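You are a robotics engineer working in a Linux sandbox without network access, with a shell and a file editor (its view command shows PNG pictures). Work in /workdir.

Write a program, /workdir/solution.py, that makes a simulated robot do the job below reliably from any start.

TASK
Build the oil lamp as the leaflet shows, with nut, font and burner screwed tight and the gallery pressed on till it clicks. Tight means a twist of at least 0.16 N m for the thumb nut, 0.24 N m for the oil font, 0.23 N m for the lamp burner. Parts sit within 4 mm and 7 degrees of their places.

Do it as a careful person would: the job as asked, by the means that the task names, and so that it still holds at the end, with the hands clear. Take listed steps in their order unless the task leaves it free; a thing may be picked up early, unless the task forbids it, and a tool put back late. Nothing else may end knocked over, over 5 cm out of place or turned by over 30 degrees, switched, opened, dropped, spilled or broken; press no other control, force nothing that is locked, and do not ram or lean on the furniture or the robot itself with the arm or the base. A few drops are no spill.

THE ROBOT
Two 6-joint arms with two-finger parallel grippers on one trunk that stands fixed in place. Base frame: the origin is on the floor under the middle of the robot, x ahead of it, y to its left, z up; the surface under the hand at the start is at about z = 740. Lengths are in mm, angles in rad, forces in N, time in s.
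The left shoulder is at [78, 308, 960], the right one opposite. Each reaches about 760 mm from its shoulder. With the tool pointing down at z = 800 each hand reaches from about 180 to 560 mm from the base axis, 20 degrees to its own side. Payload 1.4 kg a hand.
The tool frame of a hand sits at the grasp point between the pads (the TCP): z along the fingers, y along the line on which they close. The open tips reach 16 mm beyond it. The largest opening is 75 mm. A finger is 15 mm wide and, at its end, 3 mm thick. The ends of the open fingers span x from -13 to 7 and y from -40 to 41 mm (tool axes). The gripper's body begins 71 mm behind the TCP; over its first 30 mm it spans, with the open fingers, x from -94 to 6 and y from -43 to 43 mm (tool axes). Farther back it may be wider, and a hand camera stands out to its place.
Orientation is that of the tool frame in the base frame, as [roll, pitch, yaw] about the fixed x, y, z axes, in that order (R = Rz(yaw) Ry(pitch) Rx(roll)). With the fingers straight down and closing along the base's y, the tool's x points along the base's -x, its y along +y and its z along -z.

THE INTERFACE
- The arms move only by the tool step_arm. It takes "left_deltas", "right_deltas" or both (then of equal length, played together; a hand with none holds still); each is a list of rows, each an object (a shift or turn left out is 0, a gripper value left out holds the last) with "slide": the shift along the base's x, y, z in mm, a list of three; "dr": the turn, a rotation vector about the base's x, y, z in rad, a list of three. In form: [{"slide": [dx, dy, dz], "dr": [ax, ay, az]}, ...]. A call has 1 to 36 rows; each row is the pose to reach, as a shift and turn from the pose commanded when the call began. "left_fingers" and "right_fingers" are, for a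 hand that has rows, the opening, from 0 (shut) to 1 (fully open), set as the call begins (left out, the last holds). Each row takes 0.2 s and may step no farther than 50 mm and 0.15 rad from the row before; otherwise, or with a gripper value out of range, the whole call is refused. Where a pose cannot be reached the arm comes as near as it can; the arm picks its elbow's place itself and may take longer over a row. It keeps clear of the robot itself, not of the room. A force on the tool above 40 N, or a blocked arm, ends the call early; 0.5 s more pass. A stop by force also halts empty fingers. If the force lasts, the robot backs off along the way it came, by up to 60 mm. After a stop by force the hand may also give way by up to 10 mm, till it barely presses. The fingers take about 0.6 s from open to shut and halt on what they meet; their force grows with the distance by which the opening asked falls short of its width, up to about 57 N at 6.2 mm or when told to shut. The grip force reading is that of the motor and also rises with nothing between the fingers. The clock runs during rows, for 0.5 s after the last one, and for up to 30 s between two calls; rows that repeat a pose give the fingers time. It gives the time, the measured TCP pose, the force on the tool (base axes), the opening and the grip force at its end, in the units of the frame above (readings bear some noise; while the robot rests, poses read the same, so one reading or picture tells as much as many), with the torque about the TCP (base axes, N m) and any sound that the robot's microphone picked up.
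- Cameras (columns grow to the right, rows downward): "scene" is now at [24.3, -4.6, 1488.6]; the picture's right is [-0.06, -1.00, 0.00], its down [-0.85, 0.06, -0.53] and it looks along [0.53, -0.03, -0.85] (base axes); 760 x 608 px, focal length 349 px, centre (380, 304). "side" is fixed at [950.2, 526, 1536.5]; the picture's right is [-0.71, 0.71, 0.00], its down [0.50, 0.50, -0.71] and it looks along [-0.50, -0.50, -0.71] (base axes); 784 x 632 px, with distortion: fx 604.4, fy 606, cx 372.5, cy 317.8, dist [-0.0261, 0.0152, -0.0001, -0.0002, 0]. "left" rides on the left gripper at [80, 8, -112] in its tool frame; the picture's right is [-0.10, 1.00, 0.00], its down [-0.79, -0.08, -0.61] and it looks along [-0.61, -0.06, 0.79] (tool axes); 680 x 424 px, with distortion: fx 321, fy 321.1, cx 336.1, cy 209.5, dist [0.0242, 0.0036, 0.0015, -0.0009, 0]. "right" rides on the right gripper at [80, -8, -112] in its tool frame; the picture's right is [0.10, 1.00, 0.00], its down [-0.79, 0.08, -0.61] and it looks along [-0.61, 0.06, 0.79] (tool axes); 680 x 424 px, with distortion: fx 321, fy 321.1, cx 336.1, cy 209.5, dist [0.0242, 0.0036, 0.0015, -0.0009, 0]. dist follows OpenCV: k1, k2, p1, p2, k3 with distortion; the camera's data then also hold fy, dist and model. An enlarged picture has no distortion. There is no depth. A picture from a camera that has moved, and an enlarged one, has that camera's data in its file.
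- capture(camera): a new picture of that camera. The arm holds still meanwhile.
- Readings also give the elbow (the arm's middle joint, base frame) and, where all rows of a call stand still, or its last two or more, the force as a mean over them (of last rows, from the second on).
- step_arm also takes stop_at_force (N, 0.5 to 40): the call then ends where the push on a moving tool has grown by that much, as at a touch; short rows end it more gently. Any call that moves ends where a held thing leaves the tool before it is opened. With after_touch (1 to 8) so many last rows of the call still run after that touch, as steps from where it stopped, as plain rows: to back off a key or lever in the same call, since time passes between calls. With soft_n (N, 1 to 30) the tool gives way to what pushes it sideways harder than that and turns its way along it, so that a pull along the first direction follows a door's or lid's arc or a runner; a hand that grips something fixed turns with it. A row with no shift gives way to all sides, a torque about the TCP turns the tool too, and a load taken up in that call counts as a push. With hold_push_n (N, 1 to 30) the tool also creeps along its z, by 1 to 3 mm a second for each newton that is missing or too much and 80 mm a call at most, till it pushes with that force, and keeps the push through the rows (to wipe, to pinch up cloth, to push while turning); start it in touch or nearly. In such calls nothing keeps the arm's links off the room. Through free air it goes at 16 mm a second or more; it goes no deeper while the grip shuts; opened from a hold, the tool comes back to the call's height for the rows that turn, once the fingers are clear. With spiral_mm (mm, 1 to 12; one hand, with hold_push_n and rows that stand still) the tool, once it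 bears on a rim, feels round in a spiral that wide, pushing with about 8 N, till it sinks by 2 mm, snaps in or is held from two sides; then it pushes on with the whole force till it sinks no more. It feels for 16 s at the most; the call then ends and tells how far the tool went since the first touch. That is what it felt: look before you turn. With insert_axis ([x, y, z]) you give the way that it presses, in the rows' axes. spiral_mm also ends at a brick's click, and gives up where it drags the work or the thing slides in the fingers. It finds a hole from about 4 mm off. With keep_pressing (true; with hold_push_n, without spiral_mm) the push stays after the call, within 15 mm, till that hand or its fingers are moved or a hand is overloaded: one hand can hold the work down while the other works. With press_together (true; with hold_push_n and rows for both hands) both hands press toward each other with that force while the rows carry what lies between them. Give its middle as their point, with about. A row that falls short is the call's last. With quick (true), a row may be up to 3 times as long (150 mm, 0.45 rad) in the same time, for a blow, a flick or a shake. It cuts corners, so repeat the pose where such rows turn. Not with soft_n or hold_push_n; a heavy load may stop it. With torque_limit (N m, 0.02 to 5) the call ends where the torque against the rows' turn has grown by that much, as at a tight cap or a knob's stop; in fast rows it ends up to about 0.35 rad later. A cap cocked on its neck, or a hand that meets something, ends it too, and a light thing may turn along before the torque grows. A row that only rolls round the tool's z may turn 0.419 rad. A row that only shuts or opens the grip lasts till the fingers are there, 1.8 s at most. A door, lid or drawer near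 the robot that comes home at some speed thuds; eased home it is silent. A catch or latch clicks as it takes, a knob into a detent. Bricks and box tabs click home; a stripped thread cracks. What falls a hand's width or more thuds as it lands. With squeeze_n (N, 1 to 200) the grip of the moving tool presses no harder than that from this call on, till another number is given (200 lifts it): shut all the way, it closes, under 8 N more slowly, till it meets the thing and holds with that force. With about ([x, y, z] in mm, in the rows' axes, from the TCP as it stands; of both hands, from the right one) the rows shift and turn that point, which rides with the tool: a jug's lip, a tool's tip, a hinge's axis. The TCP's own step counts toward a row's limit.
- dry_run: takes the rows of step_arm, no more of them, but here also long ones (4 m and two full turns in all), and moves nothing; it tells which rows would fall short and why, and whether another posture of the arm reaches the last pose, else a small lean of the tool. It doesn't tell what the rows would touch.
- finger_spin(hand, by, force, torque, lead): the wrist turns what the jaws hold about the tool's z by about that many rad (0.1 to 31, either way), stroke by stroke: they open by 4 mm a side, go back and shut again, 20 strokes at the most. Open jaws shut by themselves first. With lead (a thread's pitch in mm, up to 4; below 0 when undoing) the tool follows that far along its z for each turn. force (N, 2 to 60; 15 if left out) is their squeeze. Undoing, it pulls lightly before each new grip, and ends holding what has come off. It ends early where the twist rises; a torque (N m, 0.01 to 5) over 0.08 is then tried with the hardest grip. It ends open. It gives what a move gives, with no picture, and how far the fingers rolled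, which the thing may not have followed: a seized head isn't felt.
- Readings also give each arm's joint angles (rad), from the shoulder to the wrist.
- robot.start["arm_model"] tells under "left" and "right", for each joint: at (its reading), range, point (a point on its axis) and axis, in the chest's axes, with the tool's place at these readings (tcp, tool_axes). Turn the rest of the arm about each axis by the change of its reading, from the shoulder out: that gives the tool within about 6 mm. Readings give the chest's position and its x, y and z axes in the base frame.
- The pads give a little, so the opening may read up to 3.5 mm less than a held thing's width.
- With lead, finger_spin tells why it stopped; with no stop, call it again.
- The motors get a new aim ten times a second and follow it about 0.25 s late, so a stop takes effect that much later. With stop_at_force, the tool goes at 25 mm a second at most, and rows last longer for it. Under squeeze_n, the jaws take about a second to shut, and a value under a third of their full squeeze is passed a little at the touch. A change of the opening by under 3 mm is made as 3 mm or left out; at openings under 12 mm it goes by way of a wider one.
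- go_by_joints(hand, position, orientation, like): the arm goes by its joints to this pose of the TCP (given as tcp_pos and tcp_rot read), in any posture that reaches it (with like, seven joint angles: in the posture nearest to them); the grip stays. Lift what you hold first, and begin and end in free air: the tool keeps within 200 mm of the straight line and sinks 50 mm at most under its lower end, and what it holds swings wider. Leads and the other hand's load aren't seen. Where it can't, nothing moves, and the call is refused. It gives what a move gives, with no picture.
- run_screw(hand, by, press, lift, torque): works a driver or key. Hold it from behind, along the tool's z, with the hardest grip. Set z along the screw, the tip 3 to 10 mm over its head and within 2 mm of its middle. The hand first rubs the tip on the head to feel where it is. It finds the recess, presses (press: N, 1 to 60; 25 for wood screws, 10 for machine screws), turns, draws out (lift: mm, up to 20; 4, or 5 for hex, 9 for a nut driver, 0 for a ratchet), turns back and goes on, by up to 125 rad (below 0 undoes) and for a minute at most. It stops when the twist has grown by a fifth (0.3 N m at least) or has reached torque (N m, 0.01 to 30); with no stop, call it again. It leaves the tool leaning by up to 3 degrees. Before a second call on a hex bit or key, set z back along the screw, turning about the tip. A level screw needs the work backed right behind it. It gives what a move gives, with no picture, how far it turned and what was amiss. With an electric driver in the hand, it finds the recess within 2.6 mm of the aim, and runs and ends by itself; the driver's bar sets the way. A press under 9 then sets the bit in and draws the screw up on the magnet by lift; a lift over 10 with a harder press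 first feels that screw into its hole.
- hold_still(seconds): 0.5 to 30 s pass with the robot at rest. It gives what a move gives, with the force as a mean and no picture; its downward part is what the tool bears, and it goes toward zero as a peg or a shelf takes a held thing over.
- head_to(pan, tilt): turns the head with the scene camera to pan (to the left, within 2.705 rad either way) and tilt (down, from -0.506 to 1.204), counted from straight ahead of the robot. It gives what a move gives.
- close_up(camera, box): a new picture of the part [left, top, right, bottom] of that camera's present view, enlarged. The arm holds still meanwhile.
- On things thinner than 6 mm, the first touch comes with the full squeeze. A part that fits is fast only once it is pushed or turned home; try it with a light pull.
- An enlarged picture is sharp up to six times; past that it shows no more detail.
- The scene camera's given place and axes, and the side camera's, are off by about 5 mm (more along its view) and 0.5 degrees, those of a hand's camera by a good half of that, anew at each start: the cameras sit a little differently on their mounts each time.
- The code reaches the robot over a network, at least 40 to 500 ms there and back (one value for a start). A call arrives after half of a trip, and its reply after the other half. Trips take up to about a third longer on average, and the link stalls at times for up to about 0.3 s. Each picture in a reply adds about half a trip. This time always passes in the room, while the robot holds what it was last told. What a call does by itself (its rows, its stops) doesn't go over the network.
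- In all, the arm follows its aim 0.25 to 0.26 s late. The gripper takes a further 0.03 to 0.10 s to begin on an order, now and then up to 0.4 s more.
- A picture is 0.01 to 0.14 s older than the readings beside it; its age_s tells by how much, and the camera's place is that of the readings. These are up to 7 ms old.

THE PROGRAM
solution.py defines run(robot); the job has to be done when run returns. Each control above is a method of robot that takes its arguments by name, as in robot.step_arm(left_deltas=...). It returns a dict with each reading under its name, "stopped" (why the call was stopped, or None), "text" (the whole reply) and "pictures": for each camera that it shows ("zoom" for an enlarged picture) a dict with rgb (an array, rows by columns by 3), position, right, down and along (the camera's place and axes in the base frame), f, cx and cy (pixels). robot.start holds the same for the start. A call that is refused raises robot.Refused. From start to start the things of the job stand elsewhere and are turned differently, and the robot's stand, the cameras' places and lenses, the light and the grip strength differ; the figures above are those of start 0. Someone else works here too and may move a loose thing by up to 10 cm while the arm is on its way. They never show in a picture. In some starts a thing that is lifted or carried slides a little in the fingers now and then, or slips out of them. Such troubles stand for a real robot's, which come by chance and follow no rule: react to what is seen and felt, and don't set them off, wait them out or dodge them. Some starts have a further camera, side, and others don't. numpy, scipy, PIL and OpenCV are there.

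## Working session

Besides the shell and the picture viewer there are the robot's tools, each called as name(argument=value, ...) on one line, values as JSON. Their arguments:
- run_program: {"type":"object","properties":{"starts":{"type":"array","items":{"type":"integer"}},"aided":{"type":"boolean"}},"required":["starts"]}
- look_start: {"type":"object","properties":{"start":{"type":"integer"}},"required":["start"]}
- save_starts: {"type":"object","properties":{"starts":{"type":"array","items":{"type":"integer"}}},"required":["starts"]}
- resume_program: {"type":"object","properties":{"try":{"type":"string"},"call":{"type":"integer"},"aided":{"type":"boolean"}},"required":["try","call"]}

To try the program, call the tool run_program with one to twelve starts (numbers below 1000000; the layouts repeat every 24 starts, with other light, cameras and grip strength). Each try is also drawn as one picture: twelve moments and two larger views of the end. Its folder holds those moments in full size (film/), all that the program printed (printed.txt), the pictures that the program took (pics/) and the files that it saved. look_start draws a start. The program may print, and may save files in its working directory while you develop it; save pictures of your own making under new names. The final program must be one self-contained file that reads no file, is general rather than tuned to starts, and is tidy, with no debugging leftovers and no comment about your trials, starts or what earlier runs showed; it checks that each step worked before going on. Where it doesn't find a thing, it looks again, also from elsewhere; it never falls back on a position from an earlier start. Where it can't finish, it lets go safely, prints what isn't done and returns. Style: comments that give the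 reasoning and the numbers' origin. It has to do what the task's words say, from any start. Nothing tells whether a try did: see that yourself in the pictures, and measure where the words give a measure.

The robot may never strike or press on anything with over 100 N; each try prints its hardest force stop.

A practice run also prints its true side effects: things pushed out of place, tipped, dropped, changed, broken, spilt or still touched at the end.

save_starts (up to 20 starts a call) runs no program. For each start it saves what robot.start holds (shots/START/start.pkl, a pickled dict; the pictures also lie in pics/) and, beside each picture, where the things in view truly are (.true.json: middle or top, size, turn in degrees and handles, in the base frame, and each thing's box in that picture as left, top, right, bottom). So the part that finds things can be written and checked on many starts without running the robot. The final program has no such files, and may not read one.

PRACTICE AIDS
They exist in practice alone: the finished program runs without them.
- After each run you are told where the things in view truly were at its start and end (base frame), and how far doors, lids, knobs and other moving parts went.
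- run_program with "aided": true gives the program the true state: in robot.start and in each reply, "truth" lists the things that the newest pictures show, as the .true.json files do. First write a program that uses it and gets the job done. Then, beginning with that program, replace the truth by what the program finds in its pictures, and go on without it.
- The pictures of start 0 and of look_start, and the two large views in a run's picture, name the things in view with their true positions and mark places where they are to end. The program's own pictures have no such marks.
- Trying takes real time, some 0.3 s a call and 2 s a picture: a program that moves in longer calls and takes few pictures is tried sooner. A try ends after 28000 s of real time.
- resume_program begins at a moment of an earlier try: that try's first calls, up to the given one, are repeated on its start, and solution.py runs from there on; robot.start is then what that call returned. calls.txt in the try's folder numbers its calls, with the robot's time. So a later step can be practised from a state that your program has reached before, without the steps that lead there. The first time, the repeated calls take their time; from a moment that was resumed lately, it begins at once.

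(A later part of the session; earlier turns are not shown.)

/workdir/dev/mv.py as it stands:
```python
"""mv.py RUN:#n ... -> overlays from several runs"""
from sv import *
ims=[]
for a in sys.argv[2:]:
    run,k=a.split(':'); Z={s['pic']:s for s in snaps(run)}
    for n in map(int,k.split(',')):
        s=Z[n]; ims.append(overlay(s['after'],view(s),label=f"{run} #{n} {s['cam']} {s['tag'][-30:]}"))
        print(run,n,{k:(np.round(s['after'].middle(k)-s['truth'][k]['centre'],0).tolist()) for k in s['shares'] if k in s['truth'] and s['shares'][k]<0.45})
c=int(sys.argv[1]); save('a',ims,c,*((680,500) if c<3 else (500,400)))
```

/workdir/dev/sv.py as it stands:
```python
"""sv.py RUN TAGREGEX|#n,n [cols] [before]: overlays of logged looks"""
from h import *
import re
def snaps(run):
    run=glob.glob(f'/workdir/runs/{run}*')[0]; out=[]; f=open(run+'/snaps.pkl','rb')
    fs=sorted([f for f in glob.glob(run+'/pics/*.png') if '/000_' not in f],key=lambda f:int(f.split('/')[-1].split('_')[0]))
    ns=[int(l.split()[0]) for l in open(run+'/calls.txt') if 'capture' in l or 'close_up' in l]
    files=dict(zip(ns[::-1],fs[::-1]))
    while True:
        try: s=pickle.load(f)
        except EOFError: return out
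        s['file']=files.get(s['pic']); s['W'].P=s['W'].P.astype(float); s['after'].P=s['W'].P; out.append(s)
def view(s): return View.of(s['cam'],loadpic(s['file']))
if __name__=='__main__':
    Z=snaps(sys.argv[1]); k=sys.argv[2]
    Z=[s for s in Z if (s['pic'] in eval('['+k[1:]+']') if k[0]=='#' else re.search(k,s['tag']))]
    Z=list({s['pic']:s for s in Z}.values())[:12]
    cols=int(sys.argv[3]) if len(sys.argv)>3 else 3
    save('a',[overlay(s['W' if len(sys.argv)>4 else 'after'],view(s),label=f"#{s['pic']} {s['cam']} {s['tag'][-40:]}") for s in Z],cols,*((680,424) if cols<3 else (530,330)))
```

```bash
cd /workdir/dev; f(){ grep -v "  mv\|LOOK\|settled\|confirm" ../runs/030_start$1/log.txt | awk -v a=$2 -v b=$3 '$1>=a&&$1<=b' | sed 's#add/fetch/take/##; s#move_aside/set_down/##' | cut -c1-${4:-230}; }; f 1008 930 1290; echo; f 1018 355 665
```

```text
 933  1431 HELD black ring [ 0.8 -0.   0.1] [-0.1 -0.  -0.2] err [ 2.7 -0.5 -0. ] tilt 0.0/0
 940  1443 !!!! Trouble: FORCED drop of black ring at [ 39.4  33.1 237.1]. @ add/put_on/travel/sweep
 952  1449 FIND survey ['black ring'] {'black ring': (0.95, 'err [ 3.7 -2.5 -0. ] tilt 0.0/0')}
 955  1465 GUESS#955 black ring survey/examine [652.7  81.5 747. ] cpu 3 [(0.98, 0, 740.0), (0.96, 1, None), (0.96, 1, None), (0.96, 1, None), (0.7, 87, None), (0.69, 93, None)] true [649.0, 84.0, 747.0] 0
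 958  1473 EXAMINED black ring True err [ 3.3 -2.4  0.1] tilt 0.0/0 [649.0, 84.0, 747.0]
 959  1473 PICK black ring left tilt 44 merit 11.8 rise 45 [652.3  81.6 740.1] err [ 3.3 -2.4  0.1] tilt 0.0/0
 973  1490 HELD black ring [ 0.  -0.   0.3] [-0.  -0.1  0. ] err [ 2.7 -2.  -0.1] tilt 0.0/0
1007  1530 SITS black ring [-0.1 -0.1 -0.8] [-0.3  0.5] err [ 1.5 -2.   1.2] tilt 0.6/0 base err [ 1.7 -2.1  0. ] tilt 0.0/0
1007  1530 ==== DONE black ring cpu 332
1008  1530 PICK stem left tilt 44 merit 9.6 rise 60 [676.7 359.3 739.8] err [ 3.7 -0.7 -0.2] tilt 0.0/0
1019  1547 HELD stem [-1.4 -0.  -1.5] [-0.  -0.  -0.1] err [ 2.1  0.2 -0.2] tilt 0.0/0
1049  1585 SITS stem [ 0.1  0.5 -0.8] [-0.   0.1] err [ 2.  -2.8  1.2] tilt 0.1/0 base err [ 1.7 -2.3  0. ] tilt 0.0/0
1049  1585 ==== DONE stem cpu 336
1050  1585 PICK brass ring left tilt 26 merit 10.0 rise 45 [289.9 294.  740.1] err [0.9 0.  0.1] tilt 0.0/0
1058  1598 !!!! Trouble: the left arm stopped: stopped in row 1 (left hand): the force on the tool passed its limit at 40 N (the readings are from after the stop); the commanded pose is now the measured one. @ pick/grasp/settle/gl
1071  1605 PICK brass ring right tilt 44 merit 12.4 rise 45 [290.2 293.7 740.2] err [ 1.2 -0.3  0.2] tilt 0.0/0
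1084  1626 HELD brass ring [ 1.1 -0.   1.4] [-0.1 -0.2  0.1] err [ 0.5 -0.6  0.2] tilt 0.0/0
1136  1680 SITS brass ring [ 0.5  0.2 -0.6] [-0.6  0.3] err [ 1.5 -2.   1.4] tilt 0.7/0 base err [ 2.  -2.1  0. ] tilt 0.0/0
1136  1680 ==== DONE brass ring cpu 344
1137  1680 PICK bead left tilt 26 merit 11.7 rise 47 [266.4  24.5 740.3] err [ 0.4 -2.5  0.3] tilt 0.0/0
1145  1693 HELD bead [ 0.3  0.  -0.1] [ 0.   0.3 -0. ] err [ 1.9 -2.5  0.3] tilt 0.0/0
1175  1729 SITS bead [-0.1  0.3 -0.6] [ 0.  -1.2] err [ 1.5 -1.5  1.4] tilt 1.2/0 base err [ 1.6 -1.6  0. ] tilt 0.0/0
1175  1729 ==== DONE bead cpu 348
1177  1729 PICK cup right tilt 26 merit 11.7 rise 45 [ 350.3 -233.7  740.3] err [ 1.3 -3.7  0.4] tilt 0.0/0
1188  1748 HELD cup [ 0.3  0.  -0.1] [ 0.1  0.2 -0.1] err [ 1.8 -3.7 -0.6] tilt 0.0/0
1218  1781 SITS cup [ 0.5 -0.  -0.2] [-0.4  0.9] err [ 2.2 -2.2  1.8] tilt 1.0/0 base err [ 1.7 -2.   0. ] tilt 0.0/0
1218  1781 ==== DONE cup cpu 353
1219  1781 PICK nut left tilt 26 merit 11.9 rise 45 [379.9 347.5 740.3] err [ 1.9 -0.5  0.3] tilt 0.0/0
1228  1796 HELD nut [1.3 0.  0.8] [-0.   0.3 -0.1] err [3.2 0.7 0.3] tilt 0.0/0
1235  1808 !!!! Trouble: FORCED drop of nut at [  2.1  86.9 144.2]. @ add/put_on/travel/sweep
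1247  1814 FIND survey ['nut'] {'nut': (0.87, 'err [ 447.3 -149.5 -132.8] tilt 84.2/15')}
1250  1836 GUESS#1250 nut survey/examine [873.3 -58.5 755.2] cpu 4 [(0.88, 26, None), (0.87, 22, None), (0.82, 23, None), (0.82, 26, None), (0.81, 26, None), (0.75, 80, None)] true [426.0, 91.0, 888.0] 15
1253  1843 EXAMINED nut True err [ 417.3 -141.8  -82.3] tilt 44.0/15 [426.0, 91.0, 888.0]
1255  1843 !!!! Trouble: the nut is no longer where it was. @ add/check
1267  1853 FIND survey ['nut'] {'nut': (0.87, 'err [ 446.4 -149.6 -132.8] tilt 95.8/15')}
1270  1878 GUESS#1270 nut survey/examine [872.4 -58.6 755.2] cpu 4 [(0.86, 25, None), (0.85, 25, None), (0.85, 24, None), (0.75, 26, None), (0.74, 80, None), (0.7, 80, None)] true [426.0, 91.0, 888.0] 15
1273  1884 EXAMINED nut True err [ 450.  -146.9 -122.2] tilt 37.1/15 [426.0, 91.0, 888.0]
1274  1884 !!!! Trouble: no hand can get at the nut. @ move_aside/fetch/take
1287  1895 !!!! Trouble: no hand can get at the nut. @ move_aside/fetch/take

 357   495 HELD nut [0.3 0.  0.7] [ 0.   0.  -0.2] err [ 3.   5.3 -0.3] tilt 0.0/0
 364   509 !!!! Trouble: FORCED drop of nut at [ 56.4 -63.1 172.1]. @ add/put_on/travel/sweep
 376   516 FIND survey ['nut'] {'nut': (0.7, 'err [-641.2  699.9  747.7] tilt 89.1/180')}
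 379   535 GUESS#379 nut survey/examine [621.8 283.9 753.7] cpu 3 [(0.71, 90, 740.0), (0.66, 52, None), (0.63, 80, None), (0.63, 86, 740.0), (0.6, 82, None), (0.59, 92, 740.0)] true [1263.0, -416.0, 6.0] 180
 382   542 EXAMINED nut False  [1263.0, -416.0, 6.0]
 384   546 GUESS#384 nut survey/hunt [625.7 358.9 778.2] cpu 8 [(0.84, 89, 740.0), (0.83, 90, 740.0), (0.7, 48, None), (0.68, 86, 740.0), (0.63, 91, 740.0), (0.63, 51, None)] true [1263.0, -416.0, 6.0] 180
 387   557 GUESS#387 nut survey/hunt/examine [622.  283.5 754. ] cpu 4 [(0.8, 85, 740.0), (0.8, 93, 740.0), (0.69, 52, None), (0.68, 84, 740.0), (0.57, 87, None), (0.54, 78, None)] true [1263.0, -416.0, 6.0] 180
 390   564 EXAMINED nut False  [1263.0, -416.0, 6.0]
 392   568 GUESS#392 nut survey/hunt [562.8 231.9 796.5] cpu 9 [(0.78, 49, None), (0.77, 90, None), (0.76, 90, None), (0.74, 89, None), (0.73, 89, None), (0.7, 90, 740.0)] true [1263.0, -416.0, 6.0] 180
 395   580 GUESS#395 nut survey/hunt/examine [554.8 306.2 797.6] cpu 4 [(0.74, 52, None), (0.71, 51, None), (0.63, 62, None), (0.61, 53, None), (0.58, 51, None), (0.58, 75, None)] true [1263.0, -416.0, 6.0] 180
 398   588 EXAMINED nut False  [1263.0, -416.0, 6.0]
 400   593 GUESS#400 nut survey/hunt [498.1 330.5 776.3] cpu 11 [(0.81, 49, None), (0.77, 49, None), (0.75, 51, None), (0.74, 50, None), (0.73, 54, None), (0.72, 51, None)] true [1263.0, -416.0, 6.0] 180
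 403   606 GUESS#403 nut survey/hunt/examine [535.6 309.3 814.2] cpu 4 [(0.66, 55, None), (0.66, 41, None), (0.65, 52, None), (0.63, 52, None), (0.61, 62, None), (0.6, 79, None)] true [1263.0, -416.0, 6.0] 180
 406   615 EXAMINED nut False  [1263.0, -416.0, 6.0]
 408   618 FIND survey/hunt ['nut'] {'nut': (0.87, 'err [-702.1  573.5  748.2] tilt 87.8/180')}
 411   626 GUESS#411 nut survey/hunt/examine [560.9 157.5 754.2] cpu 3 [(0.71, 90, None), (0.68, 84, None), (0.67, 84, None), (0.67, 89, 740.0), (0.67, 90, 740.0), (0.67, 73, None)] true [1263.0, -416.0, 6.0] 180
 414   633 EXAMINED nut False  [1263.0, -416.0, 6.0]
 417   643 FIND survey/hunt ['nut'] {'nut': (0.69, 'err [-738.7  708.9  748. ] tilt 89.9/180')}
 421   655 GUESS#421 nut survey/hunt/examine [524.3 292.9 754. ] cpu 4 [(0.68, 65, None), (0.62, 46, None), (0.6, 61, None), (0.58, 68, None), (0.55, 70, None), (0.52, 70, None)] true [1263.0, -416.0, 6.0] 180
 424   663 EXAMINED nut False  [1263.0, -416.0, 6.0]
 426   666 FIND survey/hunt ['nut'] {'nut': (0.74, 'err [-845.8  484.4  768.7] tilt 85.8/180')}
 429   675 GUESS#429 nut survey/hunt/examine [417.2  68.4 774.7] cpu 4 [(0.7, 84, None), (0.6, 84, None), (0.54, 84, None), (0.5, 84, None), (0.49, 84, None), (0.45, 86, 740.0)] true [1263.0, -416.0, 6.0] 180
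 432   683 EXAMINED nut False  [1263.0, -416.0, 6.0]
 435   692 FIND survey/hunt ['nut'] {'nut': (0.69, 'err [-905.9  540.6  767.8] tilt 105.3/180')}
 439   709 GUESS#439 nut survey/hunt/examine [357.1 124.6 773.8] cpu 3 [(0.78, 55, None), (0.7, 39, None), (0.56, 39, None), (0.51, 90, None), (0.46, 39, None), (0.44, 88, 760.0)] true [1263.0, -416.0, 6.0] 180
 442   717 EXAMINED nut False  [1263.0, -416.0, 6.0]
 444   724 FIND survey/hunt ['nut'] {'nut': (0.68, 'err [-624.6  754.5  748.5] tilt 84.3/180')}
 447   731 GUESS#447 nut survey/hunt/examine [638.4 338.5 754.5] cpu 3 [(0.56, 90, None), (0.5, 91, None)] true [1263.0, -416.0, 6.0] 180
 450   737 EXAMINED nut False  [1263.0, -416.0, 6.0]
 453   745 FIND survey/hunt ['nut'] {'nut': (0.72, 'err [-728.2  653.9  748.6] tilt 96.3/180')}
 456   758 GUESS#456 nut survey/hunt/examine [534.8 237.9 754.6] cpu 3 [(0.68, 80, None), (0.66, 75, None), (0.65, 81, None), (0.65, 91, 740.0), (0.65, 88, 740.0), (0.6, 80, None)] true [1263.0, -416.0, 6.0] 180
 459   765 EXAMINED nut False  [1263.0, -416.0, 6.0]
 462   774 FIND survey/hunt ['nut'] {'nut': (0.56, 'err [-643.1  575.7  748. ] tilt 90.4/180')}
 465   789 GUESS#465 nut survey/hunt/examine [619.9 159.7 754. ] cpu 3 [(0.71, 89, 740.0), (0.7, 90, None), (0.68, 90, None), (0.67, 89, None), (0.66, 74, None), (0.66, 68, None)] true [1263.0, -416.0, 6.0] 180
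 468   797 EXAMINED nut False  [1263.0, -416.0, 6.0]
 471   806 FIND survey/hunt ['nut'] {'nut': (0.79, 'err [-687.5  680.   749. ] tilt 78.6/180')}
 475   822 GUESS#475 nut survey/hunt/examine [575.5 264.  755. ] cpu 3 [(0.73, 75, None), (0.64, 20, None), (0.62, 90, None), (0.6, 87, None), (0.59, 74, None), (0.56, 92, None)] true [1263.0, -416.0, 6.0] 180
 478   829 EXAMINED nut False  [1263.0, -416.0, 6.0]
 480   832 FIND survey/hunt ['nut'] {'nut': (0.69, 'err [-690.6  651.6  748.1] tilt 88.5/180')}
 483   840 GUESS#483 nut survey/hunt/examine [572.4 235.6 754.1] cpu 3 [(0.67, 29, None), (0.67, 56, None), (0.66, 79, None), (0.65, 52, None), (0.64, 88, 740.0), (0.64, 72, None)] true [1263.0, -416.0, 6.0] 180
 486   848 EXAMINED nut True err [-674.8  688.5  757.6] tilt 52.1/180 [1263.0, -416.0, 6.0]
 487   848 PICK chimney left tilt 32 merit 13.2 rise 57 [561.  231.  740.6] err [4.  3.  0.7] tilt 0.0/0
 497   860 HELD chimney [-0.1 -0.   0.8] [-0.1  0.   0.1] err [3.3 3.9 0.7] tilt 0.0/0
 519   876 FIND survey ['nut', 'chimney'] {'chimney': (0.74, 'err [4.5 4.6 0.1] tilt 0.0/0'), 'nut': (0.7, 'err [-894.2  397.4  748.4] tilt 85.6/180')}
 522   911 GUESS#522 chimney survey/examine [524.5 224.6 796.1] cpu 14 [(0.79, 0, 740.0), (0.74, 9, None), (0.74, 1, None), (0.74, 86, 740.0), (0.72, 0, None), (0.72, 4, None)] true [520.0, 220.0, 796.0] 0
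 525   929 EXAMINED chimney True err [3.6 3.7 0.2] tilt 0.0/0 [520.0, 220.0, 796.0]
 529   937 GUESS#529 nut survey/examine [368.8 -18.6 754.4] cpu 4 [(0.65, 60, None), (0.65, 60, None), (0.52, 40, None), (0.49, 40, None), (0.47, 93, 740.0), (0.45, 60, None)] true [1263.0, -416.0, 6.0] 180
 532   945 EXAMINED nut False  [1263.0, -416.0, 6.0]
 542   965 GUESS#542 nut survey/hunt [344.6 -87.4 749.6] cpu 7 [(0.68, 85, None), (0.65, 93, None), (0.58, 69, None), (0.56, 65, None), (0.54, 68, None), (0.52, 92, 740.0)] true [1263.0, -416.0, 6.0] 180
 545   976 GUESS#545 nut survey/hunt/examine [309.2 -10.4 821.7] cpu 4 [(0.58, 0, None), (0.55, 89, 760.0), (0.54, 38, None), (0.52, 91, None), (0.49, 2, None)] true [1263.0, -416.0, 6.0] 180
 548   984 EXAMINED nut False  [1263.0, -416.0, 6.0]
 550   989 GUESS#550 nut survey/hunt [354.5  58.  908. ] cpu 10 [(0.73, 88, None), (0.72, 91, None), (0.67, 59, None), (0.59, 60, None), (0.58, 88, None), (0.55, 76, None)] true [1263.0, -416.0, 6.0] 180
 553  1001 GUESS#553 nut survey/hunt/examine [374.9  19.  931.2] cpu 3 [(0.78, 73, None), (0.76, 32, None), (0.72, 75, None), (0.71, 75, None), (0.71, 70, None), (0.66, 89, None)] true [1263.0, -416.0, 6.0] 180
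 556  1008 EXAMINED nut True err [-853.2  406.8  922.9] tilt 38.4/180 [1263.0, -416.0, 6.0]
 556  1008 PICK nut left tilt 60 merit 12.4 rise 46 [406.1  -8.5 924.2] err [-853.2  406.8  922.9] tilt 38.4/180
 559  1011 !!!! Trouble: the nut is not where it should be. @ pick/check
 571  1019 FIND survey ['nut'] {'nut': (0.61, 'err [-886.2  395.7  748.4] tilt 85.8/180')}
 574  1039 GUESS#574 nut survey/examine [376.8 -20.3 754.4] cpu 3 [(0.68, 62, None), (0.6, 40, None), (0.55, 44, None), (0.49, 62, None), (0.44, 87, 740.0), (0.42, 62, None)] true [1263.0, -416.0, 6.0] 180
 577  1047 EXAMINED nut False  [1263.0, -416.0, 6.0]
 587  1067 GUESS#587 nut survey/hunt [344.3 -87.3 749.6] cpu 8 [(0.78, 93, None), (0.67, 85, None), (0.64, 96, None), (0.62, 87, 740.0), (0.61, 92, 740.0), (0.56, 62, None)] true [1263.0, -416.0, 6.0] 180
 590  1078 GUESS#590 nut survey/hunt/examine [308.9 -10.6 821.6] cpu 3 [(0.57, 86, 740.0), (0.54, 88, 740.0), (0.51, 59, None), (0.45, 60, None), (0.42, 7, None), (0.41, 21, None)] true [1263.0, -416.0, 6.0] 180
 593  1087 EXAMINED nut False  [1263.0, -416.0, 6.0]
 595  1092 GUESS#595 nut survey/hunt [354.4  58.1 908. ] cpu 9 [(0.72, 88, None), (0.71, 60, None), (0.64, 60, None), (0.63, 88, None), (0.63, 91, None), (0.51, 59, None)] true [1263.0, -416.0, 6.0] 180
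 598  1104 GUESS#598 nut survey/hunt/examine [424.1  20.8 845.8] cpu 3 [(0.69, 36, None), (0.63, 49, None), (0.61, 49, None), (0.56, 35, None), (0.55, 37, None), (0.51, 49, None)] true [1263.0, -416.0, 6.0] 180
 602  1114 EXAMINED nut False  [1263.0, -416.0, 6.0]
 604  1119 GUESS#604 nut survey/hunt [354.4  58.1 808. ] cpu 8 [(0.71, 60, None), (0.67, 90, None), (0.67, 60, None), (0.57, 88, None), (0.54, 88, None), (0.48, 60, None)] true [1263.0, -416.0, 6.0] 180
 607  1130 GUESS#607 nut survey/hunt/examine [393.6 -14.4 841.1] cpu 3 [(0.68, 53, None), (0.67, 53, None), (0.65, 64, None), (0.65, 51, None), (0.65, 64, None), (0.62, 64, None)] true [1263.0, -416.0, 6.0] 180
 610  1138 EXAMINED nut True err [-876.1  407.2  827.3] tilt 50.9/180 [1263.0, -416.0, 6.0]
 611  1138 PICK nut right tilt 60 merit 16.0 rise 48 [382.3  -8.8 829.5] err [-876.1  407.2  827.3] tilt 50.9/180
 623  1154 !!!! Trouble: the fingers did not close on the nut. @ pick/grasp
 635  1161 FIND survey ['nut'] {'nut': (0.73, 'err [-903.3  399.3  748.1] tilt 94.4/180')}
 638  1180 GUESS#638 nut survey/examine [359.7 -16.7 754.1] cpu 3 [(0.71, 65, None), (0.7, 58, None), (0.68, 58, None), (0.56, 43, None), (0.55, 63, None), (0.54, 40, None)] true [1263.0, -416.0, 6.0] 180
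 641  1189 EXAMINED nut False  [1263.0, -416.0, 6.0]
 650  1205 !!!! Trouble: no hand can get at the nut. @ move_aside/fetch/take
 663  1214 !!!! Trouble: no hand can get at the nut. @ move_aside/fetch/take
```

```bash
cd /workdir/dev; awk '$1>=1050&&$1<=1060' ../runs/030_start1008/log.txt | cut -c1-260; python mv.py 3 030_start1008:1249,1253,1055 030_start1018:379,483,486,556,610; cp ../pics/a.png ../pics/b.png
```

```text
1050  1585 LOOK#1050 scene add/check/look leafl:0.94 shade:0.87 holde:0.77 block:0.87 crown:0.96 burne:0.42 cup:0.90 galle:0.94 bead:0.74 wick:0.97 sprea:0.66 brass:0.83 base:0.84 dome:0.82 | max move (0.1, 'spreader')
1050  1585 PICK brass ring left tilt 26 merit 10.0 rise 45 [289.9 294.  740.1] err [0.9 0.  0.1] tilt 0.0/0
1051  1590   mv r 11 add/fetch/take/pick/park/travel/sweep/follow/send/call F [-2.6 -0.8 -4.3] Mz 0.08 w 75.0 0.1
1052  1592   mv l 8 add/fetch/take/pick/travel/sweep/follow/send/call F [ 2.8 -2.4 -0.2] Mz 0.1 w 44.5 0.0
1053  1592 LOOK#1053 left add/fetch/take/pick/check/look leafl:0.90 shade:0.68 font:0.75 block:0.88 crown:0.67 cup:0.37 galle:0.67 chimn:0.64 bead:0.68 wick:0.78 sprea:0.28 nut:0.72 brass:0.95 base:0.85 | max move (0.8, 'brass ring')
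1054  1592 LOOK#1054 scene add/fetch/take/pick/check/close_look/look leafl:0.97 holde:0.87 block:0.98 sprea:0.87 | max move (0.8, 'spreader')
1054  1592   settled 0 [ 0.  -2.2  0.5] bias [-0.6  0.3 -2.6 -6.5 -0.4  2.5]
1055  1595   mv l 3 add/fetch/take/pick/glide/follow/send/call F [-0.5  0.9  1.3] Mz 0.0 w 44.5 0.1
1056  1595 LOOK#1056 left add/fetch/take/pick/check/close_look/look font:0.75 chimn:0.51 nut:0.76 brass:0.98 | max move (0.8, 'brass ring')
1057  1597   mv l 1 add/fetch/take/pick/grasp/settle/glide/follow/send/call F [-0.5 -0.1  1.3] Mz -0.06 w 44.4 0.1 stops so far: 1, the hardest at 40 N stopped in row 1 (left hand): the force on the tool passed its limit at 40 N (the readings are from after th
1058  1598 !!!! Trouble: the left arm stopped: stopped in row 1 (left hand): the force on the tool passed its limit at 40 N (the readings are from after the stop); the commanded pose is now the measured one. @ add/fetch/take/pick/grasp/settle/glide/follow/send
1059  1599   mv l 2 free_hands/release/follow/send/call F [-0.6  0.  -0.1] Mz 0.0 w 44.5 0.0 stops so far: 1, the hardest at 40 N
1060  1600   mv l 3 free_hands/release/fingers/follow/send/call F [ 0.1  1.1 -0.5] Mz -0.01 w 61.5 0.1 stops so far: 1, the hardest at 40 N
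030_start1008 1249 {}
030_start1008 1253 {}Traceback (most recent call last):
  File "/workdir/dev/mv.py", line 7, in <module>
    s=Z[n]; ims.append(overlay(s['after'],view(s),label=f"{run} #{n} {s['cam']} {s['tag'][-30:]}"))
      ~^^^
KeyError: 1055
```

View /workdir/pics/a.png

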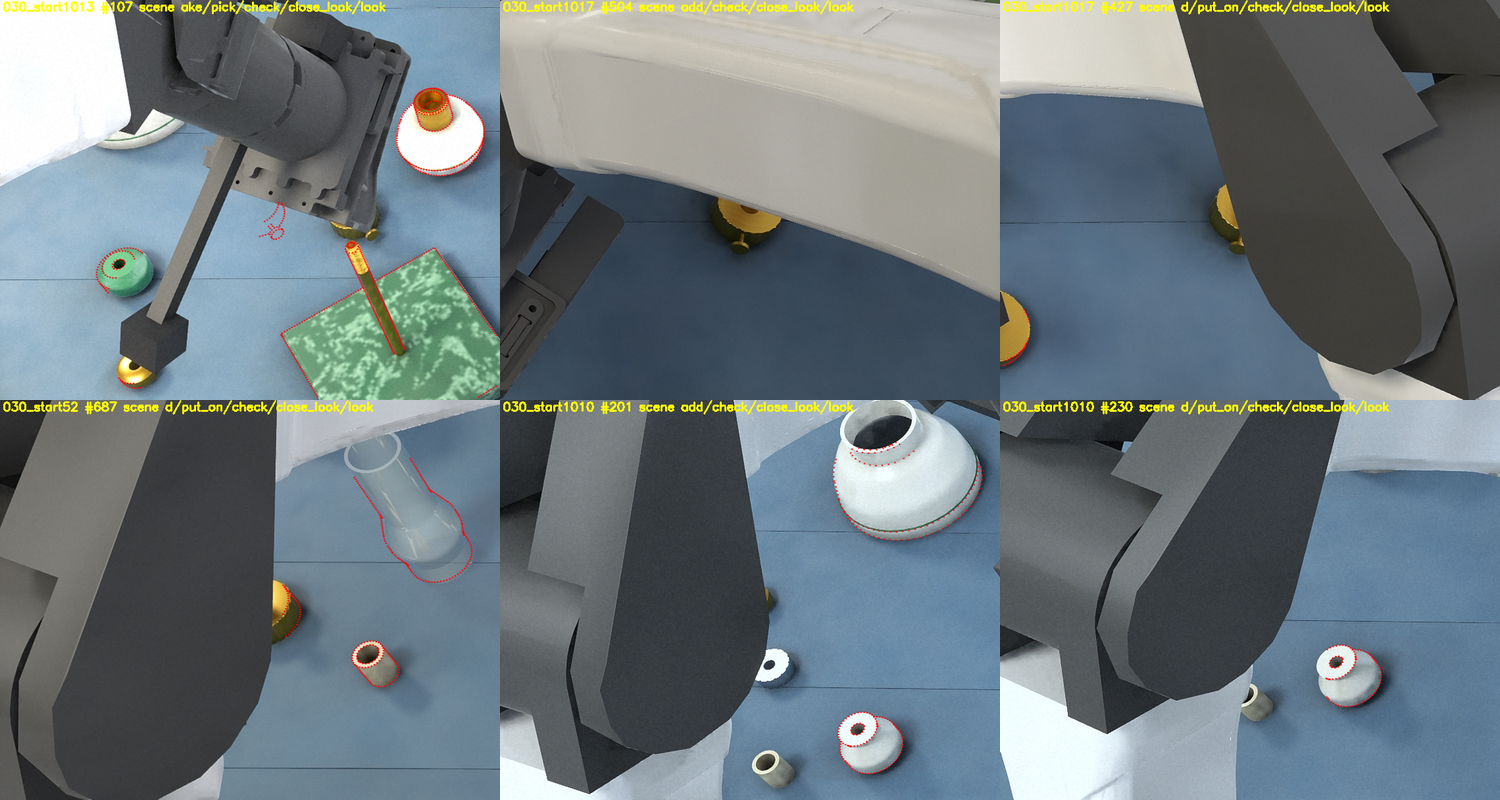

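```bash
cd /workdir/dev; python mv.py 3 030_start1008:1249,1253,1056 030_start1018:379,483,486,556,610 030_start1010:812 2>&1 | tail -2; grep -v "  mv\|LOOK\|settled\|confirm" ../runs/030_start1010/log.txt | awk '$1>=790&&$1<=830' | cut -c1-250
```

```text
030_start1018 610 {}
030_start1010 812 {}
 794  1256 !!!! Trouble: FORCED drop of font at [ 10.9 -11.9 192.5]. @ add/put_on/travel/sweep
 806  1263 FIND survey ['font', 'block'] {'block': (0.94, ''), 'font': (0.9, 'err [ -5.8 -13.    1. ] tilt 122.6/123')}
 809  1288 GUESS#809 font survey/examine [746.2  10.  771. ] cpu 7 [(0.89, 123, 740.0), (0.76, 123, None), (0.73, 125, None), (0.61, 128, None), (0.58, 98, None), (0.53, 123, None)] true [752.0, 23.0, 770.0] 123
 812  1300 EXAMINED font True err [-5.2 -9.3  0.5] tilt 123.1/123 [752.0, 23.0, 770.0]
 813  1300 !!!! Trouble: no hand can get at the font. @ add/fetch/take/move_aside/fetch/take
 826  1312 !!!! Trouble: no hand can get at the font. @ add/fetch/take/move_aside/fetch/take
```

View /workdir/pics/a.png

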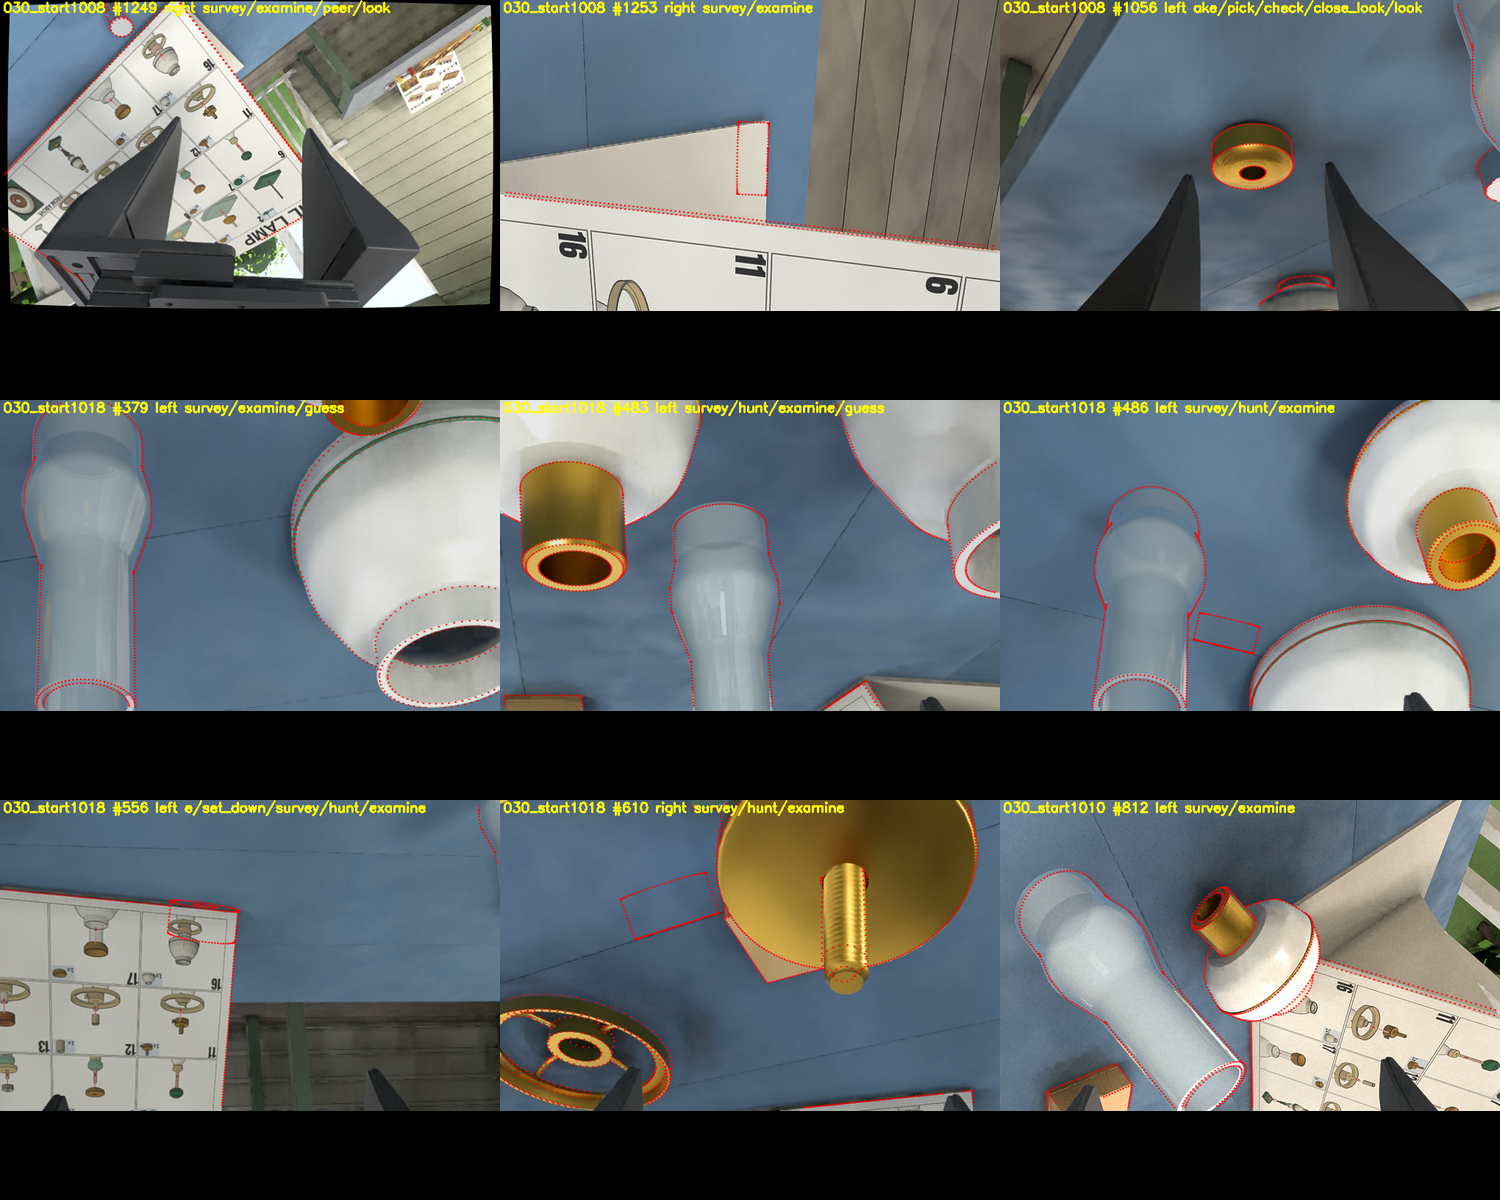

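```bash
cd /workdir/dev; grep -n "^ *105[5-8]" ../runs/030_start1008/calls.txt | cut -c1-400; f(){ grep -v "  mv\|settled" ../runs/030_start$1/log.txt | awk -v a=$2 -v b=$3 '$1>=a&&$1<=b' | sed 's#add/fetch/take/##; s#move_aside/set_down/##' | grep -v "LOOK.*survey\|confirm" | cut -c1-${4:-210}; }; f 1015 344 386; echo; f 1013 198 262;  python mv.py 3 030_start1008:346,351,547 030_start1015:362,381,382 030_start1013:246,253,1416 | tail -1
```

```text
1055:1055 1594.9 s step_arm
1056:1056 1595.1 s close_up
1057:1057 1596.6 s step_arm
1058:1058 1597.5 s go_by_joints
 344   455 !!!! Trouble: FORCED drop of brass ring at [ 19.6 -40.9 199.4]. @ add/put_on/travel/sweep
 356   462 FIND survey ['brass ring'] {}
 360   473 LOOK#360 scene add/check/look leafl:0.96 shade:0.95 holde:0.80 block:0.80 crown:0.92 cup:0.97 galle:0.92 wick:0.87 sprea:0.84 base:0.74 dome:0.80 stem:0.76 | max move (0.1, 'wick')
 360   473 PICK brass ring left tilt 32 merit 14.0 rise 101 [378.    2.8 820.6] err [ 597.2 1100.5  820.6] tilt 3.3/180
 362   476 LOOK#362 left pick/check/look leafl:0.91 holde:0.82 block:0.86 crown:0.90 cup:0.79 galle:0.85 sprea:0.84 base:0.64 stem:0.84 brass:0.77 | max move (2.8, 'brass ring')
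 366   481 LOOK#366 left pick/check/close_look/look leafl:0.89 holde:0.82 block:0.91 cup:0.82 galle:1.00 sprea:0.70 base:0.65 dome:0.83 black:0.93 stem:0.91 brass:0.68 | max move (2.9, 'brass ring')
 373   488 HELD brass ring [2.2 0.  2.5] [0.2 0.1 0.2] err [ 600.  1100.9  819.5] tilt 3.6/180
 375   491 LOOK#375 left add/fetch/check_hold leafl:0.97 holde:0.91 block:0.49 cup:0.92 sprea:0.49 base:0.12 brass:0.50 | max move (1.0, 'brass ring') | brass ring [ -5.6  -4.8 169.8] [-1.6 -1.4]
 375   491 LOOK#375 left add/fetch/check_hold/try_out brass:0.56 | max move (1.4, 'brass ring') | brass ring [-15.2 -12.7 165. ] [-29.8 -23.8]
 375   491 LOOK#375 left add/fetch/check_hold/try_out brass:0.57 | max move (0.8, 'brass ring') | brass ring [-14.6 -12.2 165.4] [-29.7 -23.5]
 375   491 LOOK#375 left add/fetch/check_hold/try_out brass:0.52 | max move (0.9, 'brass ring') | brass ring [-13.1 -10.8 167.2] [-16.9 -12.9]
 375   491 LOOK#375 left add/fetch/check_hold leafl:0.97 holde:0.89 block:0.49 cup:0.93 sprea:0.51 base:0.13 brass:0.50 | max move (0.2, 'brass ring') | brass ring [ -5.7  -4.9 169.7] [-1.5 -1.4]
 376   491 LOOK#376 scene add/put_on/check/look leafl:0.97 shade:0.88 holde:0.83 block:0.79 crown:0.94 cup:0.97 galle:0.94 chimn:0.72 wick:0.94 nut:0.85 font:0.67 burne:0.94 bead:0.77 sprea:0.91 base:0.67 dome:
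 379   498 LOOK#379 right add/put_on/watch/check/look shade:0.77 chimn:0.34 nut:0.53 font:0.58 burne:0.36 bead:0.63 base:0.57 dome:0.53 stem:0.08 brass:0.12 | max move (0.9, 'stem') | brass ring [ -3.4  -4.4 17
 380   498 LOOK#380 left add/put_on/check_hold leafl:0.94 holde:0.93 block:0.00 cup:0.84 sprea:0.81 base:0.28 brass:0.48 | max move (0.3, 'brass ring') | brass ring [ -3.3  -4.  171.7] [ 0.2 -0.2]
 380   498 LOOK#380 left add/put_on/check_hold/try_out brass:0.54 | max move (1.9, 'brass ring') | brass ring [-11.3 -14.1 167.2] [-22.1 -28.7]
 380   498 LOOK#380 left add/put_on/check_hold/try_out brass:0.56 | max move (2.6, 'brass ring') | brass ring [-10.8 -14.4 167.2] [-22.  -29.3]
 380   498 LOOK#380 left add/put_on/check_hold/try_out brass:0.47 | max move (0.0, 'brass ring') | brass ring [-13.4 -19.  169.3] [-18.7 -28.1]
 380   498 LOOK#380 left add/put_on/check_hold leafl:0.94 holde:0.92 block:0.00 cup:0.84 sprea:0.78 base:0.28 brass:0.48 | max move (0.1, 'brass ring') | brass ring [ -3.2  -3.9 171.8] [ 0.1 -0.2]
 381   498 LOOK#381 right add/put_on/look_twice/look chimn:0.51 nut:0.90 font:0.69 burne:0.51 bead:0.89 base:0.48 stem:0.00 brass:0.21 | max move (0.3, 'stem') | brass ring [ -3.5  -3.9 171.8] [ 0.1 -0.2]
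 382   498 LOOK#382 left add/put_on/look_twice/look leafl:0.95 holde:0.88 block:0.02 cup:0.92 sprea:0.79 base:0.49 brass:0.49 | max move (0.2, 'base') | brass ring [ -3.4  -4.  171.8] [ 0.1 -0.1]
 382   498 !!!! Trouble: the brass ring and the lamp are not where they should be. @ add/put_on/look_twice
 385   506 !!!! Trouble: the left arm stopped: stopped in row 8 (left hand): the held thing left the tool; the commanded pose is now the measured one. @ free_hands/set_down/travel/sweep/follow/send

 198   304 !!!! Trouble: FORCED drop of black ring at [ -21.8 -131.5  112.8]. @ add/put_on/travel/sweep
 210   311 FIND survey ['black ring'] {'black ring': (0.92, 'err [-2.3 -3.2  0. ] tilt 0.0/180')}
 213   329 GUESS#213 black ring survey/examine [ 419.7 -173.2  747. ] cpu 3 [(0.99, 0, 740.0), (0.97, 0, None), (0.95, 0, None), (0.95, 0, None), (0.64, 97, None), (0.63, 82, None)] true [422.0, -170.0, 747.0] 
 216   336 EXAMINED black ring True err [-2.3 -3.1  0.1] tilt 0.0/180 [422.0, -170.0, 747.0]
 217   336 LOOK#217 scene add/check/look leafl:0.95 holde:0.70 block:0.73 font:0.92 shade:0.85 crown:0.96 stem:0.87 cup:0.87 galle:0.86 chimn:0.70 nut:0.84 brass:0.53 wick:0.71 sprea:0.78 bead:0.50 burne:0.41 b
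 217   336 PICK black ring right tilt 50 merit 11.7 rise 45 [ 419.7 -173.1  740.1] err [-2.3 -3.1  0.1] tilt 0.0/180
 219   342 LOOK#219 right pick/check/look leafl:0.76 holde:0.84 block:0.95 font:0.82 shade:0.80 crown:0.92 galle:1.00 brass:0.83 sprea:0.71 bead:0.56 burne:0.61 base:0.59 dome:0.61 black:0.80 | max move (1.4, '
 221   344 LOOK#221 right pick/check/close_look/look leafl:0.91 holde:0.72 block:0.94 font:0.85 shade:0.86 crown:0.95 galle:0.21 sprea:0.75 burne:0.72 base:0.53 black:0.69 | max move (0.2, 'shade')
 222   344 LOOK#222 scene pick/check/close_look/look holde:0.89 crown:0.94 cup:0.82 galle:0.84 sprea:0.87 | max move (0.1, 'gallery')
 224   347 HELD black ring [ 0.7  0.  -0.4] [ 0.   0.1 -0.1] err [-3.  -4.  -0.1] tilt 0.0/180
 226   348 LOOK#226 right add/fetch/check_hold leafl:0.82 holde:0.88 block:0.90 font:0.92 shade:0.86 crown:0.89 galle:0.65 sprea:0.85 burne:0.87 black:0.82 | max move (1.6, 'black ring')
 228   351 LOOK#228 scene add/put_on/check/look leafl:0.95 holde:0.82 block:0.77 font:0.94 shade:0.85 crown:0.75 stem:0.87 cup:0.82 chimn:0.72 nut:0.88 brass:0.56 wick:0.76 bead:0.45 burne:0.41 base:0.62 dome:0
 231   359 LOOK#231 left add/put_on/watch/check/look leafl:0.90 holde:0.76 block:0.88 font:0.81 crown:0.90 cup:0.95 galle:0.74 sprea:0.83 base:0.67 black:0.62 | max move (0.6, 'base') | black ring [ -1.1  -1.2 
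 232   359 LOOK#232 right add/put_on/check_hold font:0.86 shade:0.85 chimn:0.77 nut:0.81 brass:0.73 wick:0.80 bead:0.60 burne:0.76 base:0.62 black:0.86 | max move (1.1, 'black ring') | black ring [ -2.5  -0.5 1
 233   359 LOOK#233 left add/put_on/look_twice/look leafl:0.94 holde:0.88 crown:0.94 galle:0.89 sprea:0.73 base:0.73 black:0.83 | max move (2.1, 'black ring') | black ring [ -0.8   0.7 179.7] [-0.9  0.2]
 234   359 LOOK#234 right add/put_on/look_twice/look font:0.89 shade:0.89 chimn:0.73 nut:0.72 brass:0.75 wick:0.62 bead:0.59 burne:0.73 base:0.76 black:0.79 | max move (0.2, 'chimney') | black ring [ -1.    0.8
 236   362 LOOK#236 left add/put_on/line_up/look_twice/look leafl:0.97 holde:0.94 block:0.93 crown:0.95 galle:0.88 sprea:0.79 base:0.67 black:0.67 | max move (0.4, 'black ring') | black ring [ -2.9   0.9 174.8]
 237   362 LOOK#237 right add/put_on/line_up/look_twice/look font:0.87 shade:0.82 chimn:0.70 nut:0.79 brass:0.71 wick:0.65 bead:0.62 burne:0.71 base:0.69 black:0.74 | max move (0.4, 'black ring') | black ring [
 245   370 LOOK#245 left add/put_on/look_twice/look leafl:0.98 holde:0.92 block:0.97 crown:0.96 galle:0.91 sprea:0.82 base:0.74 black:0.79 | max move (0.8, 'black ring') | black ring [  0.1   1.6 169.2] [-0.4  
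 246   370 LOOK#246 right add/put_on/look_twice/look font:0.87 shade:0.79 stem:1.00 chimn:0.65 nut:0.80 brass:0.81 wick:0.57 bead:0.63 burne:0.69 base:0.85 black:0.78 | max move (0.8, 'black ring') | black ring
 248   372 LOOK#248 left add/put_on/line_up/look_twice/look leafl:0.95 holde:0.92 block:1.00 crown:0.95 galle:0.86 sprea:0.75 base:0.44 black:0.77 | max move (0.5, 'black ring') | black ring [ -1.8  -0.8 170. ]
 249   372 LOOK#249 right add/put_on/line_up/look_twice/look font:0.91 shade:0.82 chimn:0.64 nut:0.74 brass:0.77 wick:0.57 bead:0.71 burne:0.75 base:0.81 black:0.74 | max move (0.5, 'black ring') | black ring [
 257   380 LOOK#257 left add/put_on/look_twice/look leafl:0.99 holde:0.89 block:1.00 crown:0.91 galle:0.86 sprea:0.77 base:0.32 black:0.75 | max move (0.7, 'black ring') | black ring [  1.9   2.  169.8] [-0.8 -
 258   380 LOOK#258 right add/put_on/look_twice/look font:0.90 shade:0.83 chimn:0.56 nut:0.73 brass:0.77 wick:0.57 bead:0.67 burne:0.70 base:0.87 black:0.81 | max move (0.4, 'base') | black ring [  0.8   1.2 16
 260   382 LOOK#260 left add/put_on/line_up/look_twice/look leafl:0.93 holde:0.89 block:1.00 crown:0.94 galle:0.86 sprea:0.76 base:0.11 black:0.77 | max move (0.4, 'black ring') | black ring [  0.8   1.2 172.8]
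 261   382 LOOK#261 right add/put_on/line_up/look_twice/look font:0.91 shade:0.83 chimn:0.66 nut:0.73 brass:0.83 wick:0.62 bead:0.63 burne:0.71 base:0.74 black:0.72 | max move (0.4, 'base') | black ring [ -0.1 
030_start1013 246 {}Traceback (most recent call last):
  File "/workdir/dev/mv.py", line 7, in <module>
    s=Z[n]; ims.append(overlay(s['after'],view(s),label=f"{run} #{n} {s['cam']} {s['tag'][-30:]}"))
      ~^^^
KeyError: 253
```

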